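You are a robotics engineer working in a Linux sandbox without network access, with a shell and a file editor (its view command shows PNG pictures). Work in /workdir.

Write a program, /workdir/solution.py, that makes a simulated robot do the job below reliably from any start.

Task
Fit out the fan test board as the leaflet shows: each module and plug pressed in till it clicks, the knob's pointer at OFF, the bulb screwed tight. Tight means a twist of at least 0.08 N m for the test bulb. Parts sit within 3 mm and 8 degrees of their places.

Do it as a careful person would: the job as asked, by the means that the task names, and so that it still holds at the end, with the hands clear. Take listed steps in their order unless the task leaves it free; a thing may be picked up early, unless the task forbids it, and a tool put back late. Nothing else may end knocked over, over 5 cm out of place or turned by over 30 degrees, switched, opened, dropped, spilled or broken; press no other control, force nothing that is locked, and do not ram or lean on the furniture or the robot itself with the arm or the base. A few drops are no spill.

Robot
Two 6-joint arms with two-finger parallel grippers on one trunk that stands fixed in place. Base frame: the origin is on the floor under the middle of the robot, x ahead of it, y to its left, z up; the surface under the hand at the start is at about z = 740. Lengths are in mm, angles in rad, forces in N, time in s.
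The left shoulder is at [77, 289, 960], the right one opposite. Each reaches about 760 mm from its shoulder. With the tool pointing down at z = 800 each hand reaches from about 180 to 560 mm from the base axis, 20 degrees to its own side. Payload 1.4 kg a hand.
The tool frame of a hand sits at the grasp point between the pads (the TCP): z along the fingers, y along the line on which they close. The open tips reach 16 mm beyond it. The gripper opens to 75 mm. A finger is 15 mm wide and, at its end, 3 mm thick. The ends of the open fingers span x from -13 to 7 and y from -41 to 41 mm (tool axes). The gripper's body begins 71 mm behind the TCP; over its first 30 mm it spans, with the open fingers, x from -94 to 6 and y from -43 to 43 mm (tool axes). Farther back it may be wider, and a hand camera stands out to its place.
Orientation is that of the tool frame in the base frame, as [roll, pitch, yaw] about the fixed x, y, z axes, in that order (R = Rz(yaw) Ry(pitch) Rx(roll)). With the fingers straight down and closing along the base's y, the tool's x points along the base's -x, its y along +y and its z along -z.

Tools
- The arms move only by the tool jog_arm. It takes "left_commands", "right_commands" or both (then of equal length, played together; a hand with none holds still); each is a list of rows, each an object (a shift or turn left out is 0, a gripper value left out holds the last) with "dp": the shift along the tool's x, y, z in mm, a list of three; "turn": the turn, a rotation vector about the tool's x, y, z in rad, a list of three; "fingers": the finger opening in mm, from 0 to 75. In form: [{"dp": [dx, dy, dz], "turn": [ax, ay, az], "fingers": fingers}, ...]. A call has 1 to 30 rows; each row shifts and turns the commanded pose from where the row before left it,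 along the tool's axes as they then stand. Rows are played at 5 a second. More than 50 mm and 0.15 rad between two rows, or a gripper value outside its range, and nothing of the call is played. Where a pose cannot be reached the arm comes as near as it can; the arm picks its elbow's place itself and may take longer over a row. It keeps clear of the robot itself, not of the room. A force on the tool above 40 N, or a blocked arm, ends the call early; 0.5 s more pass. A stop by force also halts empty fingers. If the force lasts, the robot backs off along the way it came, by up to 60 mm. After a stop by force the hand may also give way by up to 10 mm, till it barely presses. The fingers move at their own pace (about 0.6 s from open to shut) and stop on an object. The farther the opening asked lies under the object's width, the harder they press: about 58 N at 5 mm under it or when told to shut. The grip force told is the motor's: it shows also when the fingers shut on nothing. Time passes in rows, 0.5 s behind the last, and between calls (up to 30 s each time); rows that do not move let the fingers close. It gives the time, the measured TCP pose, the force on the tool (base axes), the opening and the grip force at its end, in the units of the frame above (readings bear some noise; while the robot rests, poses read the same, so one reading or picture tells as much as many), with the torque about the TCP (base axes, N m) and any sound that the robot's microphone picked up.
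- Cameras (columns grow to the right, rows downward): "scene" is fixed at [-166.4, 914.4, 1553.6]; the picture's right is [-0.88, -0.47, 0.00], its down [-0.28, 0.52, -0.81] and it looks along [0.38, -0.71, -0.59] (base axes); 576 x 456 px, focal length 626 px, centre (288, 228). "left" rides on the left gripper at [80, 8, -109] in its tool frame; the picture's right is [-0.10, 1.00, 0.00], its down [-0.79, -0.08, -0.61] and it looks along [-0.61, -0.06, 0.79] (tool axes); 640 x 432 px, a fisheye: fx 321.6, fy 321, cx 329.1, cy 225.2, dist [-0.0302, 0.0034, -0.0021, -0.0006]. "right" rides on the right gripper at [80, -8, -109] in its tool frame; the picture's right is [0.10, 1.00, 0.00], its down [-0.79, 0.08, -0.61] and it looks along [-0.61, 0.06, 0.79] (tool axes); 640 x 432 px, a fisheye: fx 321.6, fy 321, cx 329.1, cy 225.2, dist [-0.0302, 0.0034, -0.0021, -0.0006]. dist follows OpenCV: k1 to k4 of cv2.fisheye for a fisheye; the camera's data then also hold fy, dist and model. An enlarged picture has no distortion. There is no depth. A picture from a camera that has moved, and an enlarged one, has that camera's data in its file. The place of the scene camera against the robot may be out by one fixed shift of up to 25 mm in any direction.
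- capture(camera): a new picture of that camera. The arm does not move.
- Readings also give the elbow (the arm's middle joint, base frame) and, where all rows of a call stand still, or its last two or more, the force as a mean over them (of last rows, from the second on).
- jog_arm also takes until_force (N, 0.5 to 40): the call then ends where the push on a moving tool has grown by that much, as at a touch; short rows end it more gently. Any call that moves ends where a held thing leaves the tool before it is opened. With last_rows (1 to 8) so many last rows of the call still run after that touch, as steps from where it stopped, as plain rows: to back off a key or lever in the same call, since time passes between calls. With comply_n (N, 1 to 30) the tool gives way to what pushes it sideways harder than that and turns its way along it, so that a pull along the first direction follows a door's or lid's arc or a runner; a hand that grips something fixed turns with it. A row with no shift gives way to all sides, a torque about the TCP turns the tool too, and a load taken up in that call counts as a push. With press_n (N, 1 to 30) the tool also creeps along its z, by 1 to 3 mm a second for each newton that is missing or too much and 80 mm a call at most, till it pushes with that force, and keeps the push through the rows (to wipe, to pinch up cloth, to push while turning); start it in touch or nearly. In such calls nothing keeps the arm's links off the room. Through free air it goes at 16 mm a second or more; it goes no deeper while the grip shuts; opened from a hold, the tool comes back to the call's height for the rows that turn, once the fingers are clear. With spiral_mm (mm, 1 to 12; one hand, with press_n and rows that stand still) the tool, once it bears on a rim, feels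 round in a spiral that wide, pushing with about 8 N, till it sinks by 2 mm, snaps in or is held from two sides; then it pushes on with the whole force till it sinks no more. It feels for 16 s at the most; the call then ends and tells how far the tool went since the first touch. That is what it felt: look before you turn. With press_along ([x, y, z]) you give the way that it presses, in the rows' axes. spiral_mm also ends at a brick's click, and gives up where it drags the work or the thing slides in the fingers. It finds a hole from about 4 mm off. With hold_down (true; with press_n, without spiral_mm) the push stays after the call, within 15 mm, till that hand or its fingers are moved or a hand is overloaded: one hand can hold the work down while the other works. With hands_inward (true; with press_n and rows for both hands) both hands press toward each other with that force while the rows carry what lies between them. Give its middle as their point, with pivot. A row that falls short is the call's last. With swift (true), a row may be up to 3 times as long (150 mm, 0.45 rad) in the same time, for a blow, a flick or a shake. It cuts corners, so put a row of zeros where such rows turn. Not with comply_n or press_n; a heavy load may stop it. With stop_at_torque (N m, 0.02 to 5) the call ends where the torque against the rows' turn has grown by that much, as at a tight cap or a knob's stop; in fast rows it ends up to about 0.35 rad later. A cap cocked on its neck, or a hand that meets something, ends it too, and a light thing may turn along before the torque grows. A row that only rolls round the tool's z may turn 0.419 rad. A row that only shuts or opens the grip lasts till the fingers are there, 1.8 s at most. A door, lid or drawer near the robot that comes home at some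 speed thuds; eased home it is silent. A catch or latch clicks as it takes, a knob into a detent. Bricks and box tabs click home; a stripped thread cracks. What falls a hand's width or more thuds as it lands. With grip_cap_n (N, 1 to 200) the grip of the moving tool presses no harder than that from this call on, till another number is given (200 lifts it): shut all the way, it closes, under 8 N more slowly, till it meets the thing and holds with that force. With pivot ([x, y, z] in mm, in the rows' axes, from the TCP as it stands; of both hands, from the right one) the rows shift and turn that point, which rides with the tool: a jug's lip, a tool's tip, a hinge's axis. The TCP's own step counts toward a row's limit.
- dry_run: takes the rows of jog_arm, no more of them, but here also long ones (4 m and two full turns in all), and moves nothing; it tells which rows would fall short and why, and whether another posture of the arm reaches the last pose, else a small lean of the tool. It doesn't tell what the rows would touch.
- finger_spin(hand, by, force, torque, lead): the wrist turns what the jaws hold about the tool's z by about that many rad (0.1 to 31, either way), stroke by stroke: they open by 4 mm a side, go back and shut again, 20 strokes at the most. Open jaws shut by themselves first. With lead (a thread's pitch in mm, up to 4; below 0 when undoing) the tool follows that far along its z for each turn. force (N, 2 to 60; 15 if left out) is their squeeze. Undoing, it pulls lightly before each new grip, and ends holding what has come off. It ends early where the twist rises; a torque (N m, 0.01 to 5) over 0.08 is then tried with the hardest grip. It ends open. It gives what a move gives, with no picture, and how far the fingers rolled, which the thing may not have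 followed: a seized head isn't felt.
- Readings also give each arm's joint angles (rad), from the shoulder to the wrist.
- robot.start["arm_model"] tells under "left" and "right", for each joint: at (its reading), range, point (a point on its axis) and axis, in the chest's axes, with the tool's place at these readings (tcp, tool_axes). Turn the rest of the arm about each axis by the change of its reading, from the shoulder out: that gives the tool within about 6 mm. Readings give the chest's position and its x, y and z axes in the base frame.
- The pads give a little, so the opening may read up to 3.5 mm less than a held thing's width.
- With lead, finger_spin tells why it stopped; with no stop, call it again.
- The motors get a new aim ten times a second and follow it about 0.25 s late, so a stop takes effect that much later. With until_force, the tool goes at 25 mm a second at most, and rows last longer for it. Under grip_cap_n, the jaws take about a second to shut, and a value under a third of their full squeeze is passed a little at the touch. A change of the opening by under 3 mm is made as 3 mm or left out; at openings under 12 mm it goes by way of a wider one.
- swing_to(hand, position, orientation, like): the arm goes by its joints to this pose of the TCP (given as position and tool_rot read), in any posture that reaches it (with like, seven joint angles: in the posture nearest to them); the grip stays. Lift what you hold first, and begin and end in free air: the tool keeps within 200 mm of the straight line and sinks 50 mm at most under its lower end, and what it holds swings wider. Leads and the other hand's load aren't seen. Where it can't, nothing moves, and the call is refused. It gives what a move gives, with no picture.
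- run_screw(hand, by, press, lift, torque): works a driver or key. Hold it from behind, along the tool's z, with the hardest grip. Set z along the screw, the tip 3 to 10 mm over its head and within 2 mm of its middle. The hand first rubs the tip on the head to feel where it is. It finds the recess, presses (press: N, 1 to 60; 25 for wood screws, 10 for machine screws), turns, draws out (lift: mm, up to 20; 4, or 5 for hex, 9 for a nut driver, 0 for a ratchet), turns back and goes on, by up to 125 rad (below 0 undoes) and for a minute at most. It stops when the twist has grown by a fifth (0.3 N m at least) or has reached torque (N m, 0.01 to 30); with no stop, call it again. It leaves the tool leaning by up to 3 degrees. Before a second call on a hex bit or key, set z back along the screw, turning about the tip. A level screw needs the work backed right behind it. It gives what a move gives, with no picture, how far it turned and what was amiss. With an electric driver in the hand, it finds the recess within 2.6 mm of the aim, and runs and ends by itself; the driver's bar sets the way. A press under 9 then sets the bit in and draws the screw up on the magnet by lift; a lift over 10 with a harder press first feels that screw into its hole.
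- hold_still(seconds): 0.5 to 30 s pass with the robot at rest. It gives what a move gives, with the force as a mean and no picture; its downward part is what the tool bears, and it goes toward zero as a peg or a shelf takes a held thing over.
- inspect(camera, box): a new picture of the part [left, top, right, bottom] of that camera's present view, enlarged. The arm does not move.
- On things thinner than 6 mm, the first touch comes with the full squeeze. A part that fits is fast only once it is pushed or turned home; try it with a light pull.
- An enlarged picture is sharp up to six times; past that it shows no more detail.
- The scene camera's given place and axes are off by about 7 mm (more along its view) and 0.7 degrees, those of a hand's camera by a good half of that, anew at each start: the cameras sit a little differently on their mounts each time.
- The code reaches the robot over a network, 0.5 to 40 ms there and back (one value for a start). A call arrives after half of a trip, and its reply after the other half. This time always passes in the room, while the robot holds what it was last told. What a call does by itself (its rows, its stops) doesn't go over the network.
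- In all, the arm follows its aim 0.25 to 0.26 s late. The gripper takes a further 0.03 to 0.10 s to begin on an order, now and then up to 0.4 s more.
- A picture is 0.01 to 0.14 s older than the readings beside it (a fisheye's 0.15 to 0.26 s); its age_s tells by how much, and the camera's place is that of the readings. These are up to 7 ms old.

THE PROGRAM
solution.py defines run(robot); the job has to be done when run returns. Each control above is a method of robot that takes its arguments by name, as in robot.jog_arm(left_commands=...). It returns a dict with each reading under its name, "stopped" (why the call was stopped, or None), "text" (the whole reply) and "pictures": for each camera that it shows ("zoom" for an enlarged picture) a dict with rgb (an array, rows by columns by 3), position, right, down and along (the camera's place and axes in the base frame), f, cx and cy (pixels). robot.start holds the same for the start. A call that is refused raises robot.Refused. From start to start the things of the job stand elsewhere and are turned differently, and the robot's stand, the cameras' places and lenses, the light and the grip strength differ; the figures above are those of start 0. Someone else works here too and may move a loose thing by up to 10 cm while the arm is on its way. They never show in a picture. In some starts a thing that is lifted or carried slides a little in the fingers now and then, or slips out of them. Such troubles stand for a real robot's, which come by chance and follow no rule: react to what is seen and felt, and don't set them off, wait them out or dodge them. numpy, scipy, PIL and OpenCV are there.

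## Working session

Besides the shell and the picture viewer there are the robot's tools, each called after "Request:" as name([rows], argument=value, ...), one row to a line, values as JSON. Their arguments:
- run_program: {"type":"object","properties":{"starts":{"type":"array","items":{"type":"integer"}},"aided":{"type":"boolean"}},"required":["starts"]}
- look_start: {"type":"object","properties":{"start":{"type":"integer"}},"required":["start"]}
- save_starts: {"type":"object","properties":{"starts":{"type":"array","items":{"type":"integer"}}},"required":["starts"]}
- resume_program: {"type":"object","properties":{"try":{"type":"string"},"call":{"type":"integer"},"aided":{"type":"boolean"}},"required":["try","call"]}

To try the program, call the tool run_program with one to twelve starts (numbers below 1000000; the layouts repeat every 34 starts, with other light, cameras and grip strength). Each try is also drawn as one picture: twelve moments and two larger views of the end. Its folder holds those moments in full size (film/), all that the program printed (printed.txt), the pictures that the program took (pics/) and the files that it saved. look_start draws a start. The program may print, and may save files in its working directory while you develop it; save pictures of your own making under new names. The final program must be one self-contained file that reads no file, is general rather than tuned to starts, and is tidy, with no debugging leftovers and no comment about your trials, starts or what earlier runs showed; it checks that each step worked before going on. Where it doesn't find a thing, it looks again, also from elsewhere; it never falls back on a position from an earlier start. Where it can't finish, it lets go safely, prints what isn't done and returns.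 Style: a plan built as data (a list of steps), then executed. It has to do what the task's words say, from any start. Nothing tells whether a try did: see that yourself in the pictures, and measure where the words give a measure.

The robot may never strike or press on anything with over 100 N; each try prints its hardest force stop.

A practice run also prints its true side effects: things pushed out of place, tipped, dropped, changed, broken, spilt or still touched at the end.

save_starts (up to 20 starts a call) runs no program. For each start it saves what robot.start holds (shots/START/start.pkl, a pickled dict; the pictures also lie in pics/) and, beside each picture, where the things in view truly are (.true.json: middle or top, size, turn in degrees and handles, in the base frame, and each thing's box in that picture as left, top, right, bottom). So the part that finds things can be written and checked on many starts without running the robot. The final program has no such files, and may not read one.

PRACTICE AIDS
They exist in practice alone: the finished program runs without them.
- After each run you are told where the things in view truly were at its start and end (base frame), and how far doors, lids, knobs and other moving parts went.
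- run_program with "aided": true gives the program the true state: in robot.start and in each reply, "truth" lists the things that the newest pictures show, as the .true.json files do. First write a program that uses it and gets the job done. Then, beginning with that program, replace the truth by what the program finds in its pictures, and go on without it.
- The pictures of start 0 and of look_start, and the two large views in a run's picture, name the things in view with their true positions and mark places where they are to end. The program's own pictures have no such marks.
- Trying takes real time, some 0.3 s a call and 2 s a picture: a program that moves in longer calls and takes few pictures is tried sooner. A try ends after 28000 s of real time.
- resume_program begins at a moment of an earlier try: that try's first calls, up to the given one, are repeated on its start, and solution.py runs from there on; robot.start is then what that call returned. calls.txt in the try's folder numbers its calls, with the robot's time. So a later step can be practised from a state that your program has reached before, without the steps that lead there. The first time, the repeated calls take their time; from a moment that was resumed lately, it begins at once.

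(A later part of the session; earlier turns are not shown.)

```bash
cd /workdir && cat src/45_room.py src/47_find.py src/60_cell.py
```

```text
# ---------------------------------------------------------------- what is in the way

def block(x, y, z):
    return Shape([prism(rect(x[1] - x[0], y[1] - y[0], sum(x) / 2, sum(y) / 2), *z)], spacing=1e4)


SHOULDERS = [lathe([(62, 880), (62, 985), (25, 1022)], 60, y, 12) for y in (-300, 300)]
BEAM = Thing("beam", np.eye(4), Shape([prism(rect(342, 1040, -29, 0), 700, 893), *SHOULDERS], spacing=1e4), 22)
LEAFLET = Shape([[np.c_[np.full(3, x), [(150, 0), (340, 0), (315, 252)]] for x in (-208, 212)]], spacing=1e4)
NEIGHBOURS = [((-900, -428), (-200, 140), (0, 60)), ((-900, -445), (140, 380), (0, 260)), ((-430, -366), (-82, -4), (0, 40)),
              ((-423, -359), (48, 112), (0, 47)), ((-405, -377), (66, 94), (0, 142)), ((-400, -357), (-155, -129), (0, 20))]
TABLE_LOW, TABLE_HIGH = np.array([-420, -255]), np.array([520, 380])


def furniture(board):
    """The work place that the board is screwed to, with the next work place to its left."""
    bench = board @ shift(z=TABLE - PLATE)
    return [BEAM, Thing("table", bench, block((-1000, 560), (-262, 420), (-50, 0))),
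            Thing("wall", bench, block((TABLE_HIGH[0], 900), (-1000, 600), (-50, 900)), 2),
            Thing("leaflet", bench, LEAFLET, 4), Thing("board", board, BOARD_BOX),
            Thing("brackets", bench, block((-162, 178), (-12, 12), (0, 7))),
            *[Thing("neighbour", bench, block(*box), 3) for box in NEIGHBOURS]]


def on_table(board, point, margin):
    place = apply(inv(board), point)[:2]
    return (place > TABLE_LOW - margin).all() and (place < TABLE_HIGH + margin).all()


def clearance(centres, radii, things, far=40.0):
    """For each set of balls, how near it comes to the things; far at the most."""
    flat = centres.reshape(-1, 3)
    radii = np.broadcast_to(radii, centres.shape[:-1]).ravel()
    gaps = np.full(len(flat), far)
    for thing in things:
        shape = thing.shape
        index = np.flatnonzero(norm(flat - thing.middle) < shape.radius + radii + far + thing.pad)
        local = apply(inv(thing.pose), flat[index])
        rough = norm(np.maximum(abs(local - shape.centre) - (shape.high - shape.centre), 0)) - radii[index] - thing.pad
        near = rough < gaps[index]
        if near.any():
            index = index[near]
            fine = shape.distance(local[near]) - radii[index] - thing.pad
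            gaps[index] = np.minimum(gaps[index], np.where(rough[near] > -radii[index] - thing.pad, np.maximum(fine, rough[near]), fine))
    return gaps.reshape(centres.shape[:-1]).min(-1)


def apart(centres, radii, other_centres, other_radii):
    """For each set of balls, how near it comes to another set; only every few of the fingers' points count."""
    mine, theirs = ((r > 0) | (np.arange(len(r)) % 7 == 0) for r in (radii, other_radii))
    distances = cdist(centres[..., mine, :].reshape(-1, 3), other_centres[theirs]) - np.maximum(other_radii[theirs], 8)
    return (distances.min(1).reshape(*centres.shape[:-2], -1) - np.maximum(radii[mine], 8)).min(-1)


# ---------------------------------------------------------------- finding parts in pictures

def level_prior(shape, pose, mm, degrees):
    """Information on a shape's pose whose middle is known to so many mm and degrees along the base's axes."""
    A = adjoint(frame(pose[:3, :3]) @ frame(p=-shape.centre))
    return A.T @ stiffness(mm, degrees) @ A


def lying_prior(kind, pose, mm, degrees):
    """The same for a part, which may also have rolled if it is round."""
    return np.linalg.inv(np.linalg.inv(level_prior(SHAPES[kind], pose, mm, degrees)) + np.diag([0] * 5 + [0.03 * (kind in ROUND)]))


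def ridges(view, k):
    """How much of an edge lies near each pixel of a level, for eight directions, with a border of 64 pixels."""
    if k not in view.maps:
        gx, gy = (cv2.Sobel(view.level(k), cv2.CV_32F, *axes, scale=1 / 8) for axes in ((1, 0), (0, 1)))
        a, b = (gx * gx - gy * gy).sum(2), 2 * (gx * gy).sum(2)
        power = np.hypot(a, b) + 1e-6
        sharp = power / (power + (0.022 * (view.level(k)[..., 0] + 14)) ** 2) * np.sqrt(power / cv2.dilate(power, np.ones((5, 5))))
        maps = []
        for angle in np.arange(8) * np.pi / 4:
            ridge = cv2.dilate(sharp * np.maximum((a * math.cos(angle) + b * math.sin(angle)) / power, 0) ** 2, np.ones((3, 3)))
            maps.append(np.pad(cv2.GaussianBlur(ridge, (0, 0), 0.8) - 0.5 * cv2.blur(ridge, (19, 19)), 64))
        view.maps[k] = np.float16(maps)
    return view.maps[k]


def tints(view):
    """Hue and brightness against the table near by, at half the size."""
    if "tints" not in view.maps:
        rgb = cv2.pyrDown(view.rgb.astype(np.float32)) / view.white + 1
        bright = rgb.mean(2, keepdims=True)
        wood = np.exp(-np.square((rgb / bright - TABLE_HUE) / 0.05).sum(2, keepdims=True)) + 1e-4
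        coarse = cv2.GaussianBlur(cv2.resize(np.dstack([bright * wood, wood]), (40, 40), interpolation=cv2.INTER_AREA), (0, 0), 5)
        light = cv2.resize(coarse[..., 0] / coarse[..., 1], rgb.shape[1::-1])
        view.maps["tints"] = np.float32(np.dstack([rgb / bright, np.log(bright[..., 0] / light)]))
    return view.maps["tints"]


@cache
def core(shape):
    """Points well inside a shape."""
    points = grid(*np.linspace(shape.low, shape.high, 11).T)
    points = points[shape.distance(points) < -3.5]
    return points[np.linspace(0, len(points) - 1, 40).astype(int)]


def colour_match(view, kind, pose):
    """From 0 to 1, how well the picture has the kind's colour where the part would be."""
    uv = np.clip(view.pixels(apply(pose, core(SHAPES[kind]))), 0, view.size - 1).astype(int) // 2
    seen, colour = tints(view)[uv[:, 1], uv[:, 0]], np.array(LOOKS[kind][0])
    hue = colour[:3] - 1
    share = np.clip((seen[:, :3] - 1) @ hue / (hue @ hue), 0.65, 1.4)
    astray = norm(seen[:, :3] - 1 - share[:, None] * hue) / (0.055 + 0.13 * norm(hue))
    lighter = seen[:, 3] - math.log(colour[3])
    dark = np.where(lighter > 0, lighter / (0.22 if colour[3] > 0.85 else 0.4), lighter / (0.3 if colour[3] > 0.85 else 0.9))
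    return np.sort(np.exp(-0.5 * (astray ** 2 + dark ** 2)))[16:].mean()


@cache
def outline(shape, direction):
    """A few edge samples that show from a direction."""
    index = shape.seen_from(shape.centre + 350 * unit(np.array(direction, float)))[0]
    total = np.cumsum(shape.weights[index])
    return index[np.searchsorted(total, (np.arange(64) + 0.5) / 64 * total[-1])]


def slide(view, shape, poses, reach):
    """Shifts each pose, level and by up to reach mm, to where its edges lie best; gives the scores and the poses."""
    middles = apply(poses, shape.centre)
    scale = view.f / norm(middles[0] - view.eye)
    k = int(np.clip(round(math.log2(scale / 0.85)), 0, 3))
    index = np.array([outline(shape, tuple(d)) for d in np.rint(4 * unit(apply(inv(poses), view.eye) - shape.centre)).tolist()])
    uv, ahead = (view.pixels(apply(poses, shape.points[index] + s * shape.tangents[index])) / 2 ** k for s in (0, 1))
    maps = ridges(view, k)
    height, width = maps.shape[1:]
    span = min(int(reach * scale / 2 ** k), 30)
    offsets = grid(*[np.arange(-span, span + 1, 2)] * 2).astype(int)
    cells = np.clip(np.rint(uv) + 64, 31, [width - 32, height - 32]).astype(int)
    slants = (np.rint(heading(ahead - uv) / (np.pi / 8)).astype(int) + 4) % 8
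    scores = maps.take(((slants * height + cells[..., 1]) * width + cells[..., 0])[..., None] + offsets @ [1, width]).mean(1, dtype=np.float32)
    moved = view.ground(view.pixels(middles) + offsets[scores.argmax(1)] * 2 ** k, middles[:, 2:])
    return scores.max(1), frame(p=moved - middles) @ poses


def guesses(view, kind, lies, uv, floor):
    """For each way in which a part may lie, how well it explains what shows round a pixel, the kind and the pose."""
    found, shape = [], SHAPES[kind]
    for rest in lies:
        upright = abs(rest[2, 2]) > 0.99
        count = 1 if upright and not LOOKS[kind][1] else 26 // (LOOKS[kind][1] if upright else 1)
        place = view.ground(uv, floor + apply(rest, shape.centre)[2]) * [1, 1, 0] + floor * UP
        scores, poses = slide(view, shape, frame(rz(np.arange(count) * np.pi / 13), place) @ rest, 0.8 * shape.radius + 3)
        pose = poses[scores.argmax()]
        found.append((scores.max() * (0.25 + colour_match(view, kind, pose)), kind, pose))
    return found


def credit(view, kind, fit):
    """From 0 to 1, how far a fit is to be believed."""
    return fit.score * (0.35 + 0.65 * colour_match(view, kind, fit.pose)) * min(1, fit.shown + 0.35) * (SHAPES[kind].radius / 30) ** 0.15


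def recognise(view, kinds, uv, floor=TABLE, usual=True):
    """The credit, kind and fit of the part that shows round a pixel, lying in a usual way or in any."""
    ranked, best = [], (0, None, None)
    for kind in kinds:
        found = guesses(view, kind, rests(kind)[:1 + (kind in ("bulb", "capacitor", "fuse carrier")) if usual else None], uv, floor)
        if not usual and max(guess[0] for guess in found) > 0.24:
            found = guesses(view, kind, rests(kind, True), uv, floor)
        ranked += found
    ranked.sort(key=lambda guess: -guess[0])
    for rank, kind, pose in ranked[:4 if usual else 9]:
        if rank > max(0.2 if usual else 0.27, 0.62 * ranked[0][0]):
            prior = lying_prior(kind, pose, (5, 5, 1.5 if usual else 8), (4, 4, 12) if usual else 12)
            fit = fit_shape([view], SHAPES[kind], pose, prior, 4.5, most=120)
            best = max(best, (credit(view, kind, fit), kind, fit), key=lambda entry: entry[0])
    return best


def best_turn(views, kind, pose, prior, but=None, margin=0.0):
    """The best fit among the turns of a part about its own axis that look nearly alike; another turn has to win by margin."""
    count = {"knob": 12, "capacitor": 6, "bulb": 1}.get(kind, 2 if LOOKS[kind][1] == 1 else 1)
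    turns = frame(rz(np.arange(count) * 2 * np.pi / max(LOOKS[kind][1], 1) / count))
    fits = [fit_shape(views, SHAPES[kind], pose @ T, adjoint(T).T @ prior @ adjoint(T), 2.5, but=but) for T in turns]
    return max(fits, key=lambda fit: fit.score + margin * (fit is fits[0]))


def best_lie(view, kind, pose, reach, but=None):
    """The fit of a part that lies about at pose: flat on the table, unless it clearly doesn't, and never sunk into it."""
    def merit(fit, bonus):
        return fit.score + bonus - 0.06 * max(TABLE - 3 - apply(fit.pose, shape.corners)[:, 2].min(), 0)

    shape, options = SHAPES[kind], [(pose, (4, 4, 3), (4, 4, 10), 0)]
    for rest in rests(kind):
        up = max(likenesses(kind) @ rest[2, :3] @ pose[:3, :3].T, key=lambda up: up[2])
        if up[2] > 0.82:
            R = turn(unit(np.cross(up, UP)) * math.acos(min(up[2], 1))) @ pose[:3, :3]
            place = view.ground(view.pixels(apply(pose, shape.centre)), TABLE + apply(rest, shape.centre)[2])
            flat = stood(shape, R, [*place[:2], TABLE])
            options += [(flat, (5, 5, 1.2), (0.6, 0.6, 10), 0.15), (flat, (5, 5, 0.1), (0.3, 0.3, 10), 0.11)]
    fits = [fit_shape([view], shape, start, lying_prior(kind, start, mm, degrees), reach, but=but) for start, mm, degrees, _ in options]
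    fit, (_, mm, degrees, _) = max(zip(fits, options), key=lambda pair: merit(pair[0], pair[1][3]))
    return best_turn([view], kind, fit.pose, lying_prior(kind, fit.pose, mm, degrees), but)


def second_look(views, first, kind, fit):
    """The credit and the pose of a part, fitted in the view first, in the views that show it best from another side."""
    shape, again = SHAPES[kind], []
    middle = apply(fit.pose, shape.centre)
    ray = unit(middle - first.eye)
    worth = np.array([view.edges(shape, fit.pose, 40)[1] * min(norm(np.cross(ray, unit(middle - view.eye))), 0.25) for view in views])
    prior = np.linalg.inv(np.linalg.inv(fit.information + stiffness(8, 8)) + np.linalg.inv(level_prior(shape, fit.pose, 1.5, 1.5)))
    for k in np.argsort(-worth)[:min(2, (worth > 0.12).sum())]:
        fits = [fit_shape([views[k]], shape, frame(p=depth * ray) @ fit.pose, prior, 4, most=120) for depth in (-7, 0, 7)]
        again += [(credit(views[k], kind, other), other.pose) for other in fits]
    return max(again, key=lambda entry: entry[0], default=(credit(first, kind, fit) - 0.1, fit.pose))


def paint(mask, view, shape, pose):
    corners = apply(pose, shape.corners)
    if len(corners) <= 8:
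        corners = np.linspace(corners[:, None], corners, 12).reshape(-1, 3)
    corners = corners[apply(inv(view.camera), corners)[:, 2] > 15]
    if len(corners) > 2:
        cv2.fillConvexPoly(mask, cv2.convexHull(np.int32(view.pixels(corners) / 2)), 1)


def spots(view, explained):
    """Pixels round which there are edges that none of the explained things account for."""
    mask = np.zeros(view.level(1).shape[:2], np.uint8)
    for thing in explained:
        paint(mask, view, thing.shape, thing.pose)
    edges = np.maximum(np.float32(ridges(view, 1)[:, 64:-64, 64:-64]).max(0) - 0.3, 0) * (1 - cv2.dilate(mask, np.ones((7, 7))))
    size = view.f / (view.eye[2] - TABLE) / 2
    density = cv2.GaussianBlur(edges, (0, 0), 11 * size)
    peaks = (density == cv2.dilate(density, np.ones((int(16 * size) | 1,) * 2))) & (density > 0.025)
    return np.argwhere(peaks)[:, ::-1] * 2.0


def seeds(views, board, explained):
    """Views with pixels round which a part may show; those that are seen most squarely come first."""
    found = []
    for view in views:
        for uv in spots(view, [t for t, _ in view.hand] + explained):
            place = view.ground(uv, TABLE + 15)
            if on_table(board, place, 10):
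                found.append((unit(view.eye - place)[2] * min(1, np.minimum(uv, view.size - uv).min() / 70), view, uv))
    return [seed[1:] for seed in sorted(found, key=lambda seed: -seed[0])]


def find_parts(views, wanted, board, known, usual, least, ghosts=()):
    """Looks in the views for the wanted kinds, among all that the known things don't account for. Ghosts are places that have misled before."""
    def judge(view, uv):
        floors = [TABLE] + [PLATE + 8] * int(not usual and BOARD_BOX.distance(apply(inv(board), view.ground(uv[None], PLATE)))[0] < 25)
        merit, kind, fit = max((recognise(view, sorted(set(wanted)), uv, floor, usual) for floor in floors), key=lambda entry: entry[0])
        if merit < 0.42:
            return 0, None
        support, pose = (merit, fit.pose) if usual and merit > 0.62 else second_look(views, view, kind, fit)
        fit = best_lie(view, kind, pose, 3)
        part = Thing(kind, fit.pose)
        free = clearance(apply(part.pose, core(part.shape)), 0, [t for t in known + found if t.kind not in (*RACKS, "beam")]) > -3
        borne = on_table(board, part.middle, -3) and clearance(apply(part.pose, part.shape.corners), 0, known + found) < 9
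        merit = (credit(view, kind, fit) + support) / 2 - 0.06 * sum(norm(part.middle - ghost) < 20 for ghost in ghosts)
        trace("  seen", kind, "%.2f %.2f" % (merit, support), part.middle.round(), fit.pose[2, 2].round(2), free, borne) if 0.45 < merit < 0.62 or merit > 0.45 and not (free and borne) else 0  #dev
        return merit * free * borne, part

    found, wanted, results = [], list(wanted), {}
    solid = [t for t in known if t.kind not in ("table", "wall", "beam")]
    for view in views:
        view.covers = [(t, -1.0) for t in solid]
    places = seeds(views, board, [t for t in solid if t.kind not in RACKS and (usual or t.kind != "board")])
    for enough in np.arange(0.62, least - 0.001, -0.04):
        for n, (view, uv) in enumerate(places):
            if wanted and unhidden(view.ground(uv[None], TABLE), view.eye, [(t, 3) for t in found])[0]:
                if n not in results or results[n][0] > enough or results[n][1] and results[n][1].kind not in wanted:
                    results[n] = judge(view, uv)
                if results[n][0] > enough:
                    found.append(results[n][1])
                    wanted.remove(found[-1].kind)
                    for other in views:
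                        other.covers.append((found[-1], 0.5))
    return found


def find_racks(views, board):
    """The two racks to the right of the board."""
    racks = []
    for kind, (place, shape) in RACKS.items():
        guess = board @ shift(*place, TABLE - PLATE)
        fits = []
        for view in sorted(views, key=lambda view: -view.edges(shape, guess, 40)[1] - unit(view.eye - guess[:3, 3])[2])[:3]:
            scores, poses = slide(view, shape, guess @ frame(rz(np.radians(np.arange(-9, 10, 1.5)))), 30)
            pose = poses[scores.argmax()]
            fits.append(fit_shape([view], shape, pose, stiffness((5, 5, 0.7), (0.5, 0.5, 3)), 4))
        fit = max(fits, key=lambda fit: fit.score * fit.shown)
        racks.append(Thing(kind, fit.pose, shape) if fit.score > 0.45 else Thing(kind, guess, shape, 15))
    return racks


# ---------------------------------------------------------------- both arms in the room

SIGHT = unit(np.array([-0.3, 0, 0.95]))


class Cell:
    """The two arms, what they hold and what stands round them."""

    def __init__(self, robot):
        self.arms = [Arm(robot, hand) for hand in SIDES]
        self.board, self.fixed, self.parts, self.fitted = np.eye(4), [], [], []
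        self.last_seen, self.tried, self.shunned, self.at_hand, self.ghosts = None, None, [], [], []
        self.due = 0
        self.rng = np.random.default_rng(0)

    @property
    def clicks(self):
        return sum(arm.clicks for arm in self.arms)

    def other(self, arm):
        return self.arms[arm is self.arms[0]]

    def around(self, part):
        return [t for t in self.fixed + self.parts if t is not part]

    def holder(self, part):
        return next((arm for arm in self.arms if arm.part is part), None)

    def forget(self, part):
        self.parts.remove(part)
        self.last_seen = part.middle
        self.ghosts.append(part.middle)

    def shun(self):
        """Takes note that the last grip didn't lead anywhere."""
        self.shunned += [self.tried] * (self.tried is not None)

    def balls(self, arm, q, gap=None):
        centres, radii = arm_balls(arm.model, q, arm.gap if gap is None else gap)
        if arm.part:
            corners = arm.part.shape.corners[::1 + len(arm.part.shape.corners) // 40]
            centres = np.concatenate([centres, apply(arm.model.tool(q) @ arm.held, corners)], -2)
            radii = np.r_[radii, np.zeros(len(corners))]
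        return centres, radii

    def room(self, arm, q, gap=None):
        """How near the arm comes to anything, at each of the joint angles q."""
        balls, other = self.balls(arm, q, gap), self.other(arm)
        return np.minimum(clearance(*balls, self.around(arm.part)), apart(*balls, *self.balls(other, other.q)) - 12)

    def travel(self, arm, goal, fingers=None):
        """Takes the arm to the joint angles goal, on a way that keeps clear of everything."""
        gap = arm.gap if fingers is None else max(fingers, arm.gap)
        ends = np.array([arm.q, goal])
        tight, tools = self.room(arm, ends, gap), arm.model.tool(ends)

        def passable(growth, a, b):
            q = np.linspace(a, b, 3 + int(abs(b - a).max() / 0.035))
            away = cdist(arm.model.tool(q)[:, :3, 3], tools[:, :3, 3]) + 150 * cdist(q, ends)
            return (self.room(arm, q, gap) > np.minimum((tight - 1 + growth * away).min(1), 22)).all()

        lifts = np.array([shift(z=up) @ T @ shift(z=-back) for T in tools for up, back in grid([0, 30, 70, 120, 180], [0, 50])[1:]])
        hubs = arm.model.joints(pointing(self.rng.uniform([250, -150, 950], [480, 330, 1060], (40, 3)) * [1, arm.side, 1],
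                                         self.rng.uniform(-1.5, 1.5, 40), self.rng.uniform(0, 0.7, 40)))
        nodes = np.vstack([arm.model.joints(lifts), hubs, ends + [0.2, 0, 0, 0, 0, 0]])
        nodes = nodes[np.isfinite(nodes).all(1)]
        nodes = np.vstack([ends, nodes[self.room(arm, nodes, gap) > min(8, *tight)]])
        way = next(filter(None, (lazy_route(nodes, partial(passable, growth)) for growth in (0.12, 0.05, 0))), None)
        if way is None:
            raise Trouble("no clear way")
        for node in nodes[way[1:]]:
            arm.follow(np.linspace(arm.q, node, 12), 180, fingers)

    def park(self, arm):
        home = np.radians([-20 if arm.side > 0 else -5, -20, 111, 76, 90, 0])
        if abs(arm.q - home).max() > 0.05:
            self.travel(arm, home)
            arm.anchor()

    def outlooks(self, arm, target, distances):
        """Joint angles, clear of everything, from which the arm's camera sees the target past the fingers."""
        yaw, tilt, distance = grid(np.radians(np.arange(-165, 180, 15)), np.radians(np.arange(-30, 61, 10)), distances).T
        q = arm.model.joints(pointing(target, yaw, tilt) @ frame(p=-np.outer(distance, SIGHT) - arm.model.mount[:3, 3]))
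        q = q[q[:, 2] > 0.65]
        return q[self.room(arm, q) > 25]
```

```bash
cd /workdir && cat src/50_arm.py src/80_start.py
```

```text
# ---------------------------------------------------------------- moving an arm

JOINT_DRAG = np.radians([0.55, 0.66, 0.3, 1.15, 1.25, 0.9])
LOAD_DRAG = np.radians([0, 0.105, 0.13, 0.2, 0.2, 0])
LOAD_DROOP = np.radians([0, 0.028, 0.035, 0, 0, 0])
JOINT_STICK = np.radians([0.3, 0.2, 0.15, 0.8, 0.6, 0.6])
NUDGE_GAIN = np.array([0.65, 1, 1, 0.52, 0.48, 0.5])
JOINT_LAG = np.array([0.06, 0.06, 0.06, 0.15, 0.15, 0.15])
JOINT_SPRING = np.array([80, 80, 80, 10, 10, 10])
GEAR_PLAY = np.radians([0.18, 0, 0, 0, 0, 0])
ROW_TIME, ROW_GRAIN = 0.2, np.repeat([0.1, 1e-4], 3)


class Trouble(Exception):
    """A step didn't go as it should."""


class Arm:
    """One arm with its hand and camera. Poses are true ones, joint angles are as they read at ease."""

    def __init__(self, robot, hand):
        self.robot, self.hand, self.side = robot, hand, SIDES[hand]
        self.model = Calibration(self.side)
        self.lens, self.white = robot.start["pictures"][hand], np.ones(3)
        self.q = self.command = self.read(robot.start)
        self.flank, self.more_drag, self.more_droop = np.zeros((3, 6))
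        self.stick = np.array([JOINT_STICK, JOINT_STICK])
        self.gap, self.reply = robot.start[hand + "_grip_width"], robot.start
        self.told = chain(self.side, self.q)[0]
        self.part, self.held, self.first_held = None, np.eye(4), None
        self.pinched, self.strikes, self.clicks = 0.0, 0, 0

    def read(self, reply):
        """The joint angles that agree best with the joint and the tool readings."""
        q = np.delete(np.array(reply[self.hand + "_joint angles"], float), 2)
        told = frame(Rotation.from_euler("xyz", reply[self.hand + "_tool_rot"]).as_matrix(), reply[self.hand + "_position"])
        weights = np.array([3.3] * 3 + [1100] * 3)
        J = jacobian(self.side, q) * weights[:, None]
        return q + np.linalg.solve(J.T @ J + np.eye(6) * 1700 ** 2, J.T @ (offset(chain(self.side, q)[0], told) * weights))

    def note(self, reply, idle=False):
        """Takes in a reply. Motors that pull read ahead of their links; idle joints are known to have stayed."""
        q = self.read(reply)
        lead = self.command - self.holding(q)
        q = q - GEAR_PLAY * np.tanh(lead / math.radians(0.16)) - GEAR_GIVE * JOINT_SPRING * lead
        self.q = np.where(idle & (abs(q - self.q) < math.radians(0.15)), self.q, q)
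        self.gap, self.reply = reply[self.hand + "_grip_width"], reply
        self.listen(reply)
        if self.part:
            self.part.pose = self.tool @ self.held

    def listen(self, reply):
        """Counts the parts that are heard to snap in, less those that pop out again."""
        sounds = str(reply.get("heard"))
        self.clicks += sounds.count("snap") - sounds.count("pop")

    @property
    def tool(self):
        return self.model.tool(self.q)

    @property
    def slipped(self):
        return self.part is not None and self.gap < self.pinched - 7

    def slopes(self, point):
        """How a point of the tool's frame shifts, and the tool turns, with each joint."""
        return jacobian(self.side, self.q + self.model.errors[:6], point)

    def drag(self, q):
        """How far each joint trails its command."""
        return JOINT_DRAG + LOAD_DRAG * abs(load(self.side, q))

    def holding(self, q):
        """The command under which the joints rest at q with no pull either way."""
        weight = 8e-9 * self.part.shape.volume if self.part else 0
        return q - LOAD_DROOP * load(self.side, q) - self.more_droop + weight * jacobian(self.side, q, (0, 0, 20))[..., 2, :] / JOINT_SPRING

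    def pushing(self, q, force, point=(0, 0, 8)):
        """The command under which the tool, held at q, presses down with force N through a point of its frame."""
        levers = jacobian(self.side, q + self.model.errors[:6], point)[..., 2, :] / 1000
        return self.holding(q) - force * levers * (1 / JOINT_SPRING + GEAR_GIVE)

    def resting(self, q, way):
        """The command that holds q with the play taken up on the flank that the last motion, which went this way, has left."""
        self.flank = np.where(abs(way) > 0.5, np.sign(way), self.flank)
        return self.holding(q) + 1.9 * GEAR_PLAY * self.flank

    def reach(self, T):
        q = self.model.joints(T)
        if np.isnan(q).any():
            raise Trouble("out of reach")
        return q

    def row(self, pose):
        """The row that takes the robot's commanded pose to pose. The robot rounds it, which mustn't add up."""
        step = (twist_of(inv(self.told) @ pose) / ROW_GRAIN).round() * ROW_GRAIN
        self.told = self.told @ twist(step)
        return {"dp": step[:3].tolist(), "turn": step[3:].tolist()}

    def send(self, commands, fingers=None, idle=False, **options):
        """Plays joint commands, a row each, or more where a row would be too long."""
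        commands = np.array([self.command, *commands])
        poses = chain(self.side, commands)[0]
        steps = twist_of(inv(poses[:-1]) @ poses[1:])
        counts = 1 + np.maximum(norm(steps[:, :3]) / 43, norm(steps[:, 3:]) / 0.13).astype(int)
        commands = np.vstack([np.linspace(a, b, n + 1)[1:] for a, b, n in zip(commands, commands[1:], counts)])
        for batch in np.array_split(commands, math.ceil(len(commands) / 30)):
            rows = [self.row(pose) for pose in chain(self.side, batch)[0]]
            if fingers is not None:
                rows[0]["fingers"] = float(fingers)
            reply = self.robot.jog_arm(**{self.hand + "_commands": rows}, **options)
            fault = reply["stopped"] or ("out of reach" in reply["text"] and "it can't go there")
            self.command = self.holding(self.read(reply)) if fault else batch[-1]
            self.note(reply, idle)
            if fault:
                self.anchor()
                raise Trouble(f"the {self.hand} arm was stopped: {fault}")
            if self.slipped:
                raise Trouble(f"the {self.part.kind} has slipped out")

    def anchor(self):
        """Sets the robot's commanded pose, which rows only shift and turn, to a known one where the arm is."""
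        self.command = self.holding(self.q)
        T = chain(self.side, self.command)[0]
        position, angles = T[:3, 3].round(1), Rotation.from_matrix(T[:3, :3]).as_euler("xyz").round(4)
        self.told = frame(Rotation.from_euler("xyz", angles).as_matrix(), position)
        with suppress(self.robot.Refused):
            self.note(self.robot.swing_to(hand=self.hand, position=position.tolist(), orientation=angles.tolist(),
                                          like=np.insert(self.command, 2, 0).tolist()))

    def follow(self, path, speed, fingers=None, force=0):
        """Runs along joint angles that are given closely, leading the joints by their friction and lag, and pressing down with force N."""
        poses = chain(self.side, path)[0]
        steps = twist_of(inv(poses[:-1]) @ poses[1:])
        length = np.r_[0, np.cumsum(np.max([norm(steps[:, :3]), 330 * norm(steps[:, 3:]), 260 * abs(np.diff(path, axis=0)).max(1)], 0))]
        count = 3 + int(length[-1] / (speed * ROW_TIME))
        strides = np.minimum(np.minimum(np.arange(count), np.arange(count)[::-1]) + 0.7, 3)
        marks = np.r_[0, np.cumsum(strides)] / strides.sum() * length[-1]
        path = np.array([np.interp(marks, length, column) for column in path.T]).T
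        rate = np.diff(path, axis=0) / ROW_TIME
        way = np.tanh(np.diff(path, axis=0) / strides[:, None] * strides.sum() / math.radians(0.2))
        commands = self.pushing(path[1:], force) + way * (self.drag(path[1:]) + self.more_drag)
        commands[:-1] += (rate[:-1] + rate[1:]) / 2 * JOINT_LAG
        self.send([*commands, commands[-1], self.resting(path[-1], way[-1])], fingers)
        if speed > 35 and not force:
            self.learn(way[-1] * (abs(way[-1]) > 0.9), path[-1], 0.2)

    def glide(self, goal, speed=60.0, fingers=None):
        """Moves the tool straight to the pose goal."""
        self.follow(self.reach(between(self.tool, goal, np.linspace(0, 1, 12))), speed, fingers)

    def learn(self, way, goal, rate):
        """Takes a shortfall in free air as a sign of more friction, or of a pull against that way."""
        short = rate / 2 * np.clip(way * (goal - self.q), -0.006, 0.006)
        self.more_drag = np.clip(self.more_drag + short, -0.3 * JOINT_DRAG - 0.002, 0.4 * JOINT_DRAG + 0.002)
        self.more_droop = np.clip(self.more_droop - way * short, -0.005, 0.005)

    def nudge(self, step):
        """Turns joints by small angles against their friction: shoulder and elbow by a steady pull, the others by a pulse."""
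        way, before = np.sign(step) * (abs(step) > math.radians(0.04)), self.q
        entries, steady = ((way > 0) * 1, np.arange(6)), (way != 0) & (NUDGE_GAIN == 1)
        kick = self.holding(before) + way * (self.drag(before) + self.stick[entries] + abs(step) / NUDGE_GAIN)
        pull, kick = np.where(steady, kick, self.resting(before, 0 * way)), np.where(way != 0, kick, self.resting(before, 0 * way))
        self.send([pull] * (2 if steady.any() else 0) + [kick] + [self.resting(before + way * abs(step), way)] * 2, idle=way == 0)
        moved = way * (self.q - before)
        lesson = np.clip(0.5 * (abs(step) - moved) / NUDGE_GAIN + 0.002 * (moved < 0.0006), -0.006, 0.006)
        self.stick[entries] = np.clip(self.stick[entries] + abs(way) * lesson, JOINT_STICK - 0.01, JOINT_STICK + 0.018)

    def settle(self, goal, held=np.eye(4), mm=(0.7, 0.7, 1.2), degrees=(1, 1, 0.8), tries=6, slant=(0, 0)):
        """Nudges the arm till the frame held, given in the tool's, is at goal within mm and degrees along the base's axes.

        With slant, the goal shifts sideways by so much for each mm that the frame is too high.
        """
        weights = np.diag(1 / np.r_[mm, np.radians(degrees)])
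        weights[:2, 2] = -np.divide(slant, mm[:2])
        for attempt in range(tries + 1):
            off = weights @ offset(self.tool @ held, goal)
            if abs(off).max() < 1 or attempt == tries:
                return abs(off).max()
            J = weights @ self.slopes(held[:3, 3])
            for joints in ([3], [4], [3, 4], [3, 4, 5], [0, 3, 4, 5], [1, 3, 4, 5], [2, 3, 4, 5], [0, 1, 3, 4, 5], range(6)):
                step = np.zeros(6)
                step[joints] = np.linalg.solve(J[:, joints].T @ J[:, joints] + np.eye(len(joints)) * 30 ** 2, J[:, joints].T @ off)
                if abs(off - J @ step).max() < 0.7:
                    break
            self.nudge(step)

    def grip(self, opening, force=200):
        self.send([self.command], np.clip(opening, 0, 75), grip_cap_n=force)

    def shoot(self, points):
        """An enlarged picture that takes in the points, as far as the camera sees them."""
        c = apply(inv(self.tool @ self.model.mount), points)
        aside = np.minimum(np.arctan2(norm(c[:, :2]), c[:, 2]), 0.8)
        uv = unit(c[:, :2]) * (aside * self.lens["f"])[:, None] + [self.lens["cx"], self.lens["cy"]]
        size = np.array(self.lens["rgb"].shape[1::-1])
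        low = np.clip(uv.min(0), 0, size - 40)
        box = np.r_[low, np.clip(uv.max(0), low + 40, size)].round().astype(int)
        reply = self.robot.inspect(camera=self.hand, box=box.tolist())
        self.listen(reply)
        return View(reply["pictures"]["zoom"], self.tool @ self.model.mount, finger_covers(self.tool, self.gap, 1.0), self.white)


def lazy_route(nodes, passable):
    """The shortest way from the first node to the second, trying only the links that it would take."""
    cost, tried = cdist(nodes * [1.6, 1.6, 1.2, 1, 1, 1], nodes * [1.6, 1.6, 1.2, 1, 1, 1]) + 0.5, set()
    for _ in range(150):
        before = dijkstra(cost, indices=1, return_predecessors=True)[1]
        if before[0] < 0:
            break
        way = [0]
        while way[-1] != 1:
            way.append(before[way[-1]])
        for a, b in zip(way, way[1:]):
            if (a, b) not in tried and not passable(nodes[a], nodes[b]):
                cost[a, b] = cost[b, a] = 0
                break
            tried.add((a, b))
        else:
            return way
    return None


# ---------------------------------------------------------------- getting to know the room

ABOVE_ALL = Thing("parts", np.eye(4), block((150, 900), (-900, 900), (700, 820)))
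SURVEY = [(side, x, y) for side, rows in ((-1, (-30, -220, -410)), (1, (-70, 130, 320))) for k, y in enumerate(rows)
          for x in (-165, 10, 190)[::1 - 2 * (k % 2)]]


def find_board(view):
    """Fits the board to a view, in which it may lie anywhere on the table."""
    low, step = np.array([250, -350]), 2.5
    uv = view.pixels(at(grid(np.arange(low[0], 850, step), np.arange(low[1], 400, step)), PLATE)).reshape(240, 300, 2)
    top = np.float32(cv2.remap(view.rgb, np.float32(uv), None, cv2.INTER_LINEAR).min(2))
    best = (-np.inf, None)
    for yaw, scale in grid(np.radians(np.arange(-114, -65, 4)), [0.92, 1, 1.08]):
        template = np.zeros((96, 144), np.float32)
        for corners, value in [(PLATE_OUTLINE, 1)] + [(rect(w - 3.6, 40.4, x, y), 0) for x, y, w in WINDOWS]:
            uv = (corners @ rz(yaw)[:2, :2].T * scale / step + [48, 72])[:, ::-1]
            cv2.fillConvexPoly(template, np.int32(uv * 8), value, shift=3)
        _, value, _, (u, v) = cv2.minMaxLoc(cv2.matchTemplate(top, template - cv2.GaussianBlur(template, (0, 0), 8), cv2.TM_CCORR))
        if value > best[0]:
            best = value, frame(rz(yaw), [*(low + step * np.array([v + 48, u + 72])), PLATE])
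    fits = [fit_shape([view], BOARD, best[1] @ shift(*near), stiffness(25, 5), 12) for near in grid([-8, 0, 8], [-8, 0, 8])]
    return fit_shape([view], BOARD, max(fits, key=lambda fit: fit.score).pose, stiffness(25, 5), 2, most=600)


def first_look(cell):
    """Finds the board roughly, from high up."""
    cell.fixed = [BEAM, Thing("all", shift(z=40), ABOVE_ALL.shape), Thing("far", np.eye(4), block((620, 900), (-900, 900), (700, 1050)))]
    for arm in cell.arms:
        arm.anchor()
    for arm in cell.arms:
        cell.park(cell.other(arm))
        cell.travel(arm, arm.reach(pointing([380, 110 * arm.side, 1020], -0.25 * arm.side, 0.45)), 0)
        fit = find_board(arm.shoot(at(grid([330, 720], [-250, 280]), PLATE)))
        trace("board %.2f" % fit.score, fit.pose[:3, 3].round())  #dev
        if fit.score > 0.5:
            cell.board = frame(rz(heading(fit.pose[:3, 0])), [*fit.pose[:2, 3], PLATE])
            cell.fixed = [Thing(t.kind, t.pose, t.shape, t.pad + 25) for t in furniture(cell.board)[1:] + [ABOVE_ALL]] + [BEAM]
            return
    raise Trouble("the board isn't seen")


def sight_board(cell, arm):
    """Looks at the board in nine postures that differ widely, and takes the camera's white from its plate."""
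    cell.park(cell.other(arm))
    q = np.vstack([cell.outlooks(arm, apply(cell.board, [-x * arm.side, 0, 0]), [270, 340]) for x in (0, 70)])
    q, weights = q[arm.model.tool(q)[:, 2, 2] < -0.7], np.array([2, 1.5, 1, 1.3, 1.5, 0.8])
    todo, sightings, colours = [np.argmin(abs(q - q.mean(0)) @ weights)], [], []
    while len(todo) < 9:
        todo.append(cdist(q * weights, q[todo] * weights).min(1).argmax())
    while todo:
        with suppress(Trouble):
            cell.travel(arm, q[todo.pop(abs(q[todo] - arm.q).max(1).argmin())], 0)
            view = arm.shoot(apply(cell.board, at(PLATE_OUTLINE * 1.1, 0)))
            fit = find_board(view)
            if fit.score > 0.55:
                sightings.append(Sighting(arm.hand, arm.q, inv(view.camera) @ fit.pose, fit.information))
                plate = apply(fit.pose, at(grid(np.arange(-120, 140, 20), [-3, 3]), 0))
                colours += [view.rgb[v, u] for u, v in view.pixels(plate[view.shows(plate)]).astype(int)]
    if len(sightings) < 5:
        raise Trouble(f"the {arm.hand} camera can't make out the board")
    arm.white = np.median(colours, 0) / np.median(colours, 0).mean()
    return sightings


def overlook(cell, arm, place):
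    """A view of the table round a place, from above, in a list that is empty if the arm can't get there."""
    cell.park(cell.other(arm))
    points = at(circle(140, *place[:2], 12), TABLE + 15)
    return [arm.shoot(points)] if vantage(cell, arm, (points + points.mean(0)) / 2, [320, 370], lambda rays: -1.7 * norm(rays[:, :2])) else []


def survey(cell):
    return [view for side, x, y in SURVEY for view in overlook(cell, cell.arms[side < 0], cell.board[:2, 3] + [x, y])]


def missing(cell):
    return list((Counter(step.kind for step in PLAN) - Counter(part.kind for part in cell.parts)).elements())


def take_stock(cell, views, least):
    """Adds the missing parts that show in the views with at least so much credit: first as they usually lie, then in any way."""
    for usual in (True, False):
        if missing(cell):
            found = find_parts(views, missing(cell), cell.board, cell.fixed + cell.parts, usual, least, cell.ghosts)
            cell.parts += found
            trace("found", len(found), [(t.kind, t.middle.round().tolist()) for t in found if len(found) < 5], "missing", missing(cell))  #dev


def set_up(cell):
    """Calibrates both arms on the board, and finds the racks and the parts."""
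    first_look(cell)
    sightings = [sighting for arm in cell.arms for sighting in sight_board(cell, arm)]
    models, cell.board = calibrate(sightings, cell.board)
    for arm in cell.arms:
        arm.model = models[arm.hand]
    R = np.array([twist_of(inv(cell.board) @ models[s.hand].tool(s.q) @ models[s.hand].mount @ s.seen) for s in sightings])  #dev
    trace(len(sightings), "rms", deg6(R.std(0)), cell.board[:2, 3].round(1), np.degrees(heading(cell.board[:3, 0])).round(1))  #dev
    cell.fixed = furniture(cell.board) + [ABOVE_ALL]
    views = survey(cell)
    cell.fixed = furniture(cell.board) + find_racks(views, cell.board)
    take_stock(cell, views, 0.5)


def search(cell):
    """Looks for the parts whose places aren't known: round where one was last seen, and then all over the table."""
    if cell.last_seen is not None:
        place, cell.last_seen, views = cell.last_seen, None, []
        for arm in sorted(cell.arms, key=lambda arm: -arm.side * place[1]):
            views += overlook(cell, arm, place)
            take_stock(cell, views, 0.54)
            if not missing(cell):
                return
    take_stock(cell, survey(cell), 0.46)
```

```bash
cd /workdir && grep -n "===== fuse carrier" -A60 runs/030_start17/trace.txt | grep -v "settled\|seen \[" | cut -c1-150 | head -70; cat dev/d10.py; cat dev/ed.py
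```

```text
323: 960 ===== fuse carrier
324- 960 fuse carrier right cost 7.6 38@101 w38 FETCH
325- 978 locate 0.79 shown 0.48 [-9.2 -3.5 -8.9 -0.8  3.3  0.8]
326- 978 fuse carrier right cost 9.8 10@10 w22 FETCH
327-1006 at grip [ 5.7  2.8  6.1  0.2 -0.9  0.1] 26.0 22.330626
328-1006 !!! fuse carrier: the fingers can't get round the fuse carrier
329-1010 tight fuse carrier -0.2 bare 0.1
330-1010 fuse carrier left cost 10.2 28@-5 w24 FETCH
331-1035 vantage 1.89 left [-0.   0.2  1. ] 300.0
332-1035   again 0.21: 0.52 0.82
333-1035 locate 0.82 shown 1.00 [10.1  5.8 11.3  0.8 -3.2 -2.8]
334-1035 fuse carrier right cost 7.5 41@102 w38 FETCH
335-1053   again 0.17: 0.35 0.58
336-1053   again 0.17: 0.42 0.72
337-1053 locate 0.72 shown 0.44 [ -7.  -16.5  -7.9  -8.2   1.1  -0.7]
338-1053 fuse carrier right cost 9.8 10@1 w21 FETCH
339-1083 at grip [-1.   1.9 32.1  0.   0.1  0.2] 24.8 21.248316
340-1083 !!! fuse carrier: the fingers can't get round the fuse carrier
341-1086 tight fuse carrier -0.1 bare 1.8
342-1086 capacitor left cost 7.5 34@-35 w43 FETCH
343-1120 locate 0.67 shown 0.61 [-2.  -2.1 -0.3  1.8  2.3 -0.6]
344-1120 capacitor right cost 1.3 31@76 w23 
345-1135 locate 0.83 shown 0.97 [ 2.7  1.7 -0.5 -2.  -2.2 -0.4]
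346-1152 at grip [-0.   0.8 -0.4  0.5  0.1  0.1] 28.8 23.988342
347-1156 held 0.82 shown 0.68 [-0.3  0.4  0.4 -0.3  0.   0.5]
348-1164 held 0.84 shown 0.69 [ 0.1 -0.1 -0.1 -0.1  0.1 -0.2]
349-1167 put [ 0.3 -0.6 -1.4  0.1  0.   0.2]
350-1170 fuse carrier left cost 8.1 30@-7 w22 FETCH
351-1188 vantage 1.93 left [-0.   0.2  1. ] 300.0
352-1188   again 0.21: 0.59 0.78
353-1188 locate 0.79 shown 1.00 [ 7.3 16.2  7.2  8.2 -1.1  0.6]
354-1188 fuse carrier left cost 7.3 31@-9 w22 FETCH
355-1210 at grip [ 0.6 -0.5  0.2 -0.4 -0.2 -0.1] 38.0 21.612629
356-1213 held 0.42 shown 0.93 [ 0.7  0.6 -3.   0.3  2.   0.4]
357-1213 carry ['enter inf', 'hand_over inf', 'put_down 5.7']
358-1223 held 0.41 shown 0.95 [ 0.5  0.4 -1.   0.1  0.4 -0. ]
359-1230 put [ 0.3  0.8  1.1  0.  -0.7  0.1]
360-1234 fuse carrier left cost 1.1 30@59h w38 
361-1240 locate 0.77 shown 1.00 [  7.2  -2.6  -0.8   0.1  -0.  -11.4]
362-1240 fuse carrier left cost 0.6 30@48h w38 
363-1242 locate 0.77 shown 1.00 [-0.7  0.6  0.   0.1  0.   0. ]
364-1248 at grip [-0.4 -0.4 -0.4 -0.2 -0.1 -0.1] 51.6 38.0
365-1251 held 0.73 shown 0.86 [-0.5  0.5 -0.5  0.1 -0.3 -0.1]
366-1251 carry ['enter 1.1']
367-1258 reg 0.68 [ 1.3 -0.5 -0.2 -0.1 -0.  -0.1]
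368-1258 held 0.79 shown 0.86 [ 0.3  0.1 -0.4 -0.   0.2  0. ]
371-1260 reg 0.67 [ 1.1 -0.3  0.3  0.  -0.   0. ]
372-1260 held 0.80 shown 0.86 [-0.   0.  -0.  -0.   0.3  0.1]
375-1264 reg 0.66 [ 1.3 -0.7  0.5 -0.  -0.1 -0. ]
376-1264 held 0.78 shown 0.86 [ 0.  0.  0.  0. -0.  0.]
379-1269 leaned [-0.8 -0.6 -1.8  1.2  0.3 -0. ]
380-1270 leaned [-0.5 -0.5 -6.3  2.3 -0.1  0.2]
381-1274 F 13 [-1.  -1.   5.7 -0.6  0.3 -0.1] -1 
382-1276 F 20 [-0.5 -0.3  0.   0.3  0.1  0.2] 0 
383-1280 ===== knob
"""replay locate on logged hover views"""
from dev.rv import *
for run in sys.argv[1:]:
    L,V=views(run);T=[(float(l.split()[0]),l.strip()) for l in open(f'runs/{run}/trace.txt') if ' locate ' in l];S=[]
    names=[(float(l.split()[0]),l) for l in open(f'runs/{run}/trace.txt') if ' cost ' in l]
    for t,line in T:
        vs=[v for v in V if abs(v.shot['time']-t)<.51 and v.shot['part'] is None]
        if not vs: continue
        v=vs[-1];nm=[l for a,l in names if a<=t][-1];parts=[Thing(n,p) for n,p in v.shot['parts']]
        c=[p for p in parts if ' '+p.kind+' left' in nm or ' '+p.kind+' right' in nm]
        part=min(c,key=lambda p:norm(v.pixels(p.middle)-v.size/2))
        class C: pass
        cell=C();cell.forget=lambda p:None;fixed=furniture(L['board'])+[Thing(n,p,RACKS[n][1]) for n,p in L['racks']]
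        v.covers=[(t,.4) for t in parts]+[(t,-3.5 if t.kind in RACKS else -.6) for t in fixed if t.kind=='board' or t.kind in RACKS]
        import dev.lib as B
        B.look=lambda *a:v;out=[];B.trace=lambda *a:out.append(' '.join(map(str,a)));t0=time.time()
        try: B.locate(cell,None,part)
        except Trouble: out.append('GONE')
        sc=float([o for o in out if o.startswith('locate')][0].split()[1]);S.append(sc)
        tilt=np.degrees(np.arccos(min(1,part.pose[2,2])))
        if sc<.6 or len(out)>1 or 2<tilt<70: print(part.kind,line[:18],'->',' | '.join(out)[:140],'tilt %d'%tilt,'%.1fs'%(time.time()-t0))
    print(run,len(S),np.round(np.percentile(S,[10,50,90]),2))
def sub(path,old,new,count=1):
    s=open('/workdir/'+path).read()
    assert s.count(old)>=1,(path,old[:60])
    assert count==0 or s.count(old)==count,(path,s.count(old),old[:60])
    open('/workdir/'+path,'w').write(s.replace(old,new))
def between(path,a,b,new):
    s=open('/workdir/'+path).read();i=s.index(a);j=s.index(b,i+1) if b else len(s)
    open('/workdir/'+path,'w').write(s[:i]+new+s[j:])
```

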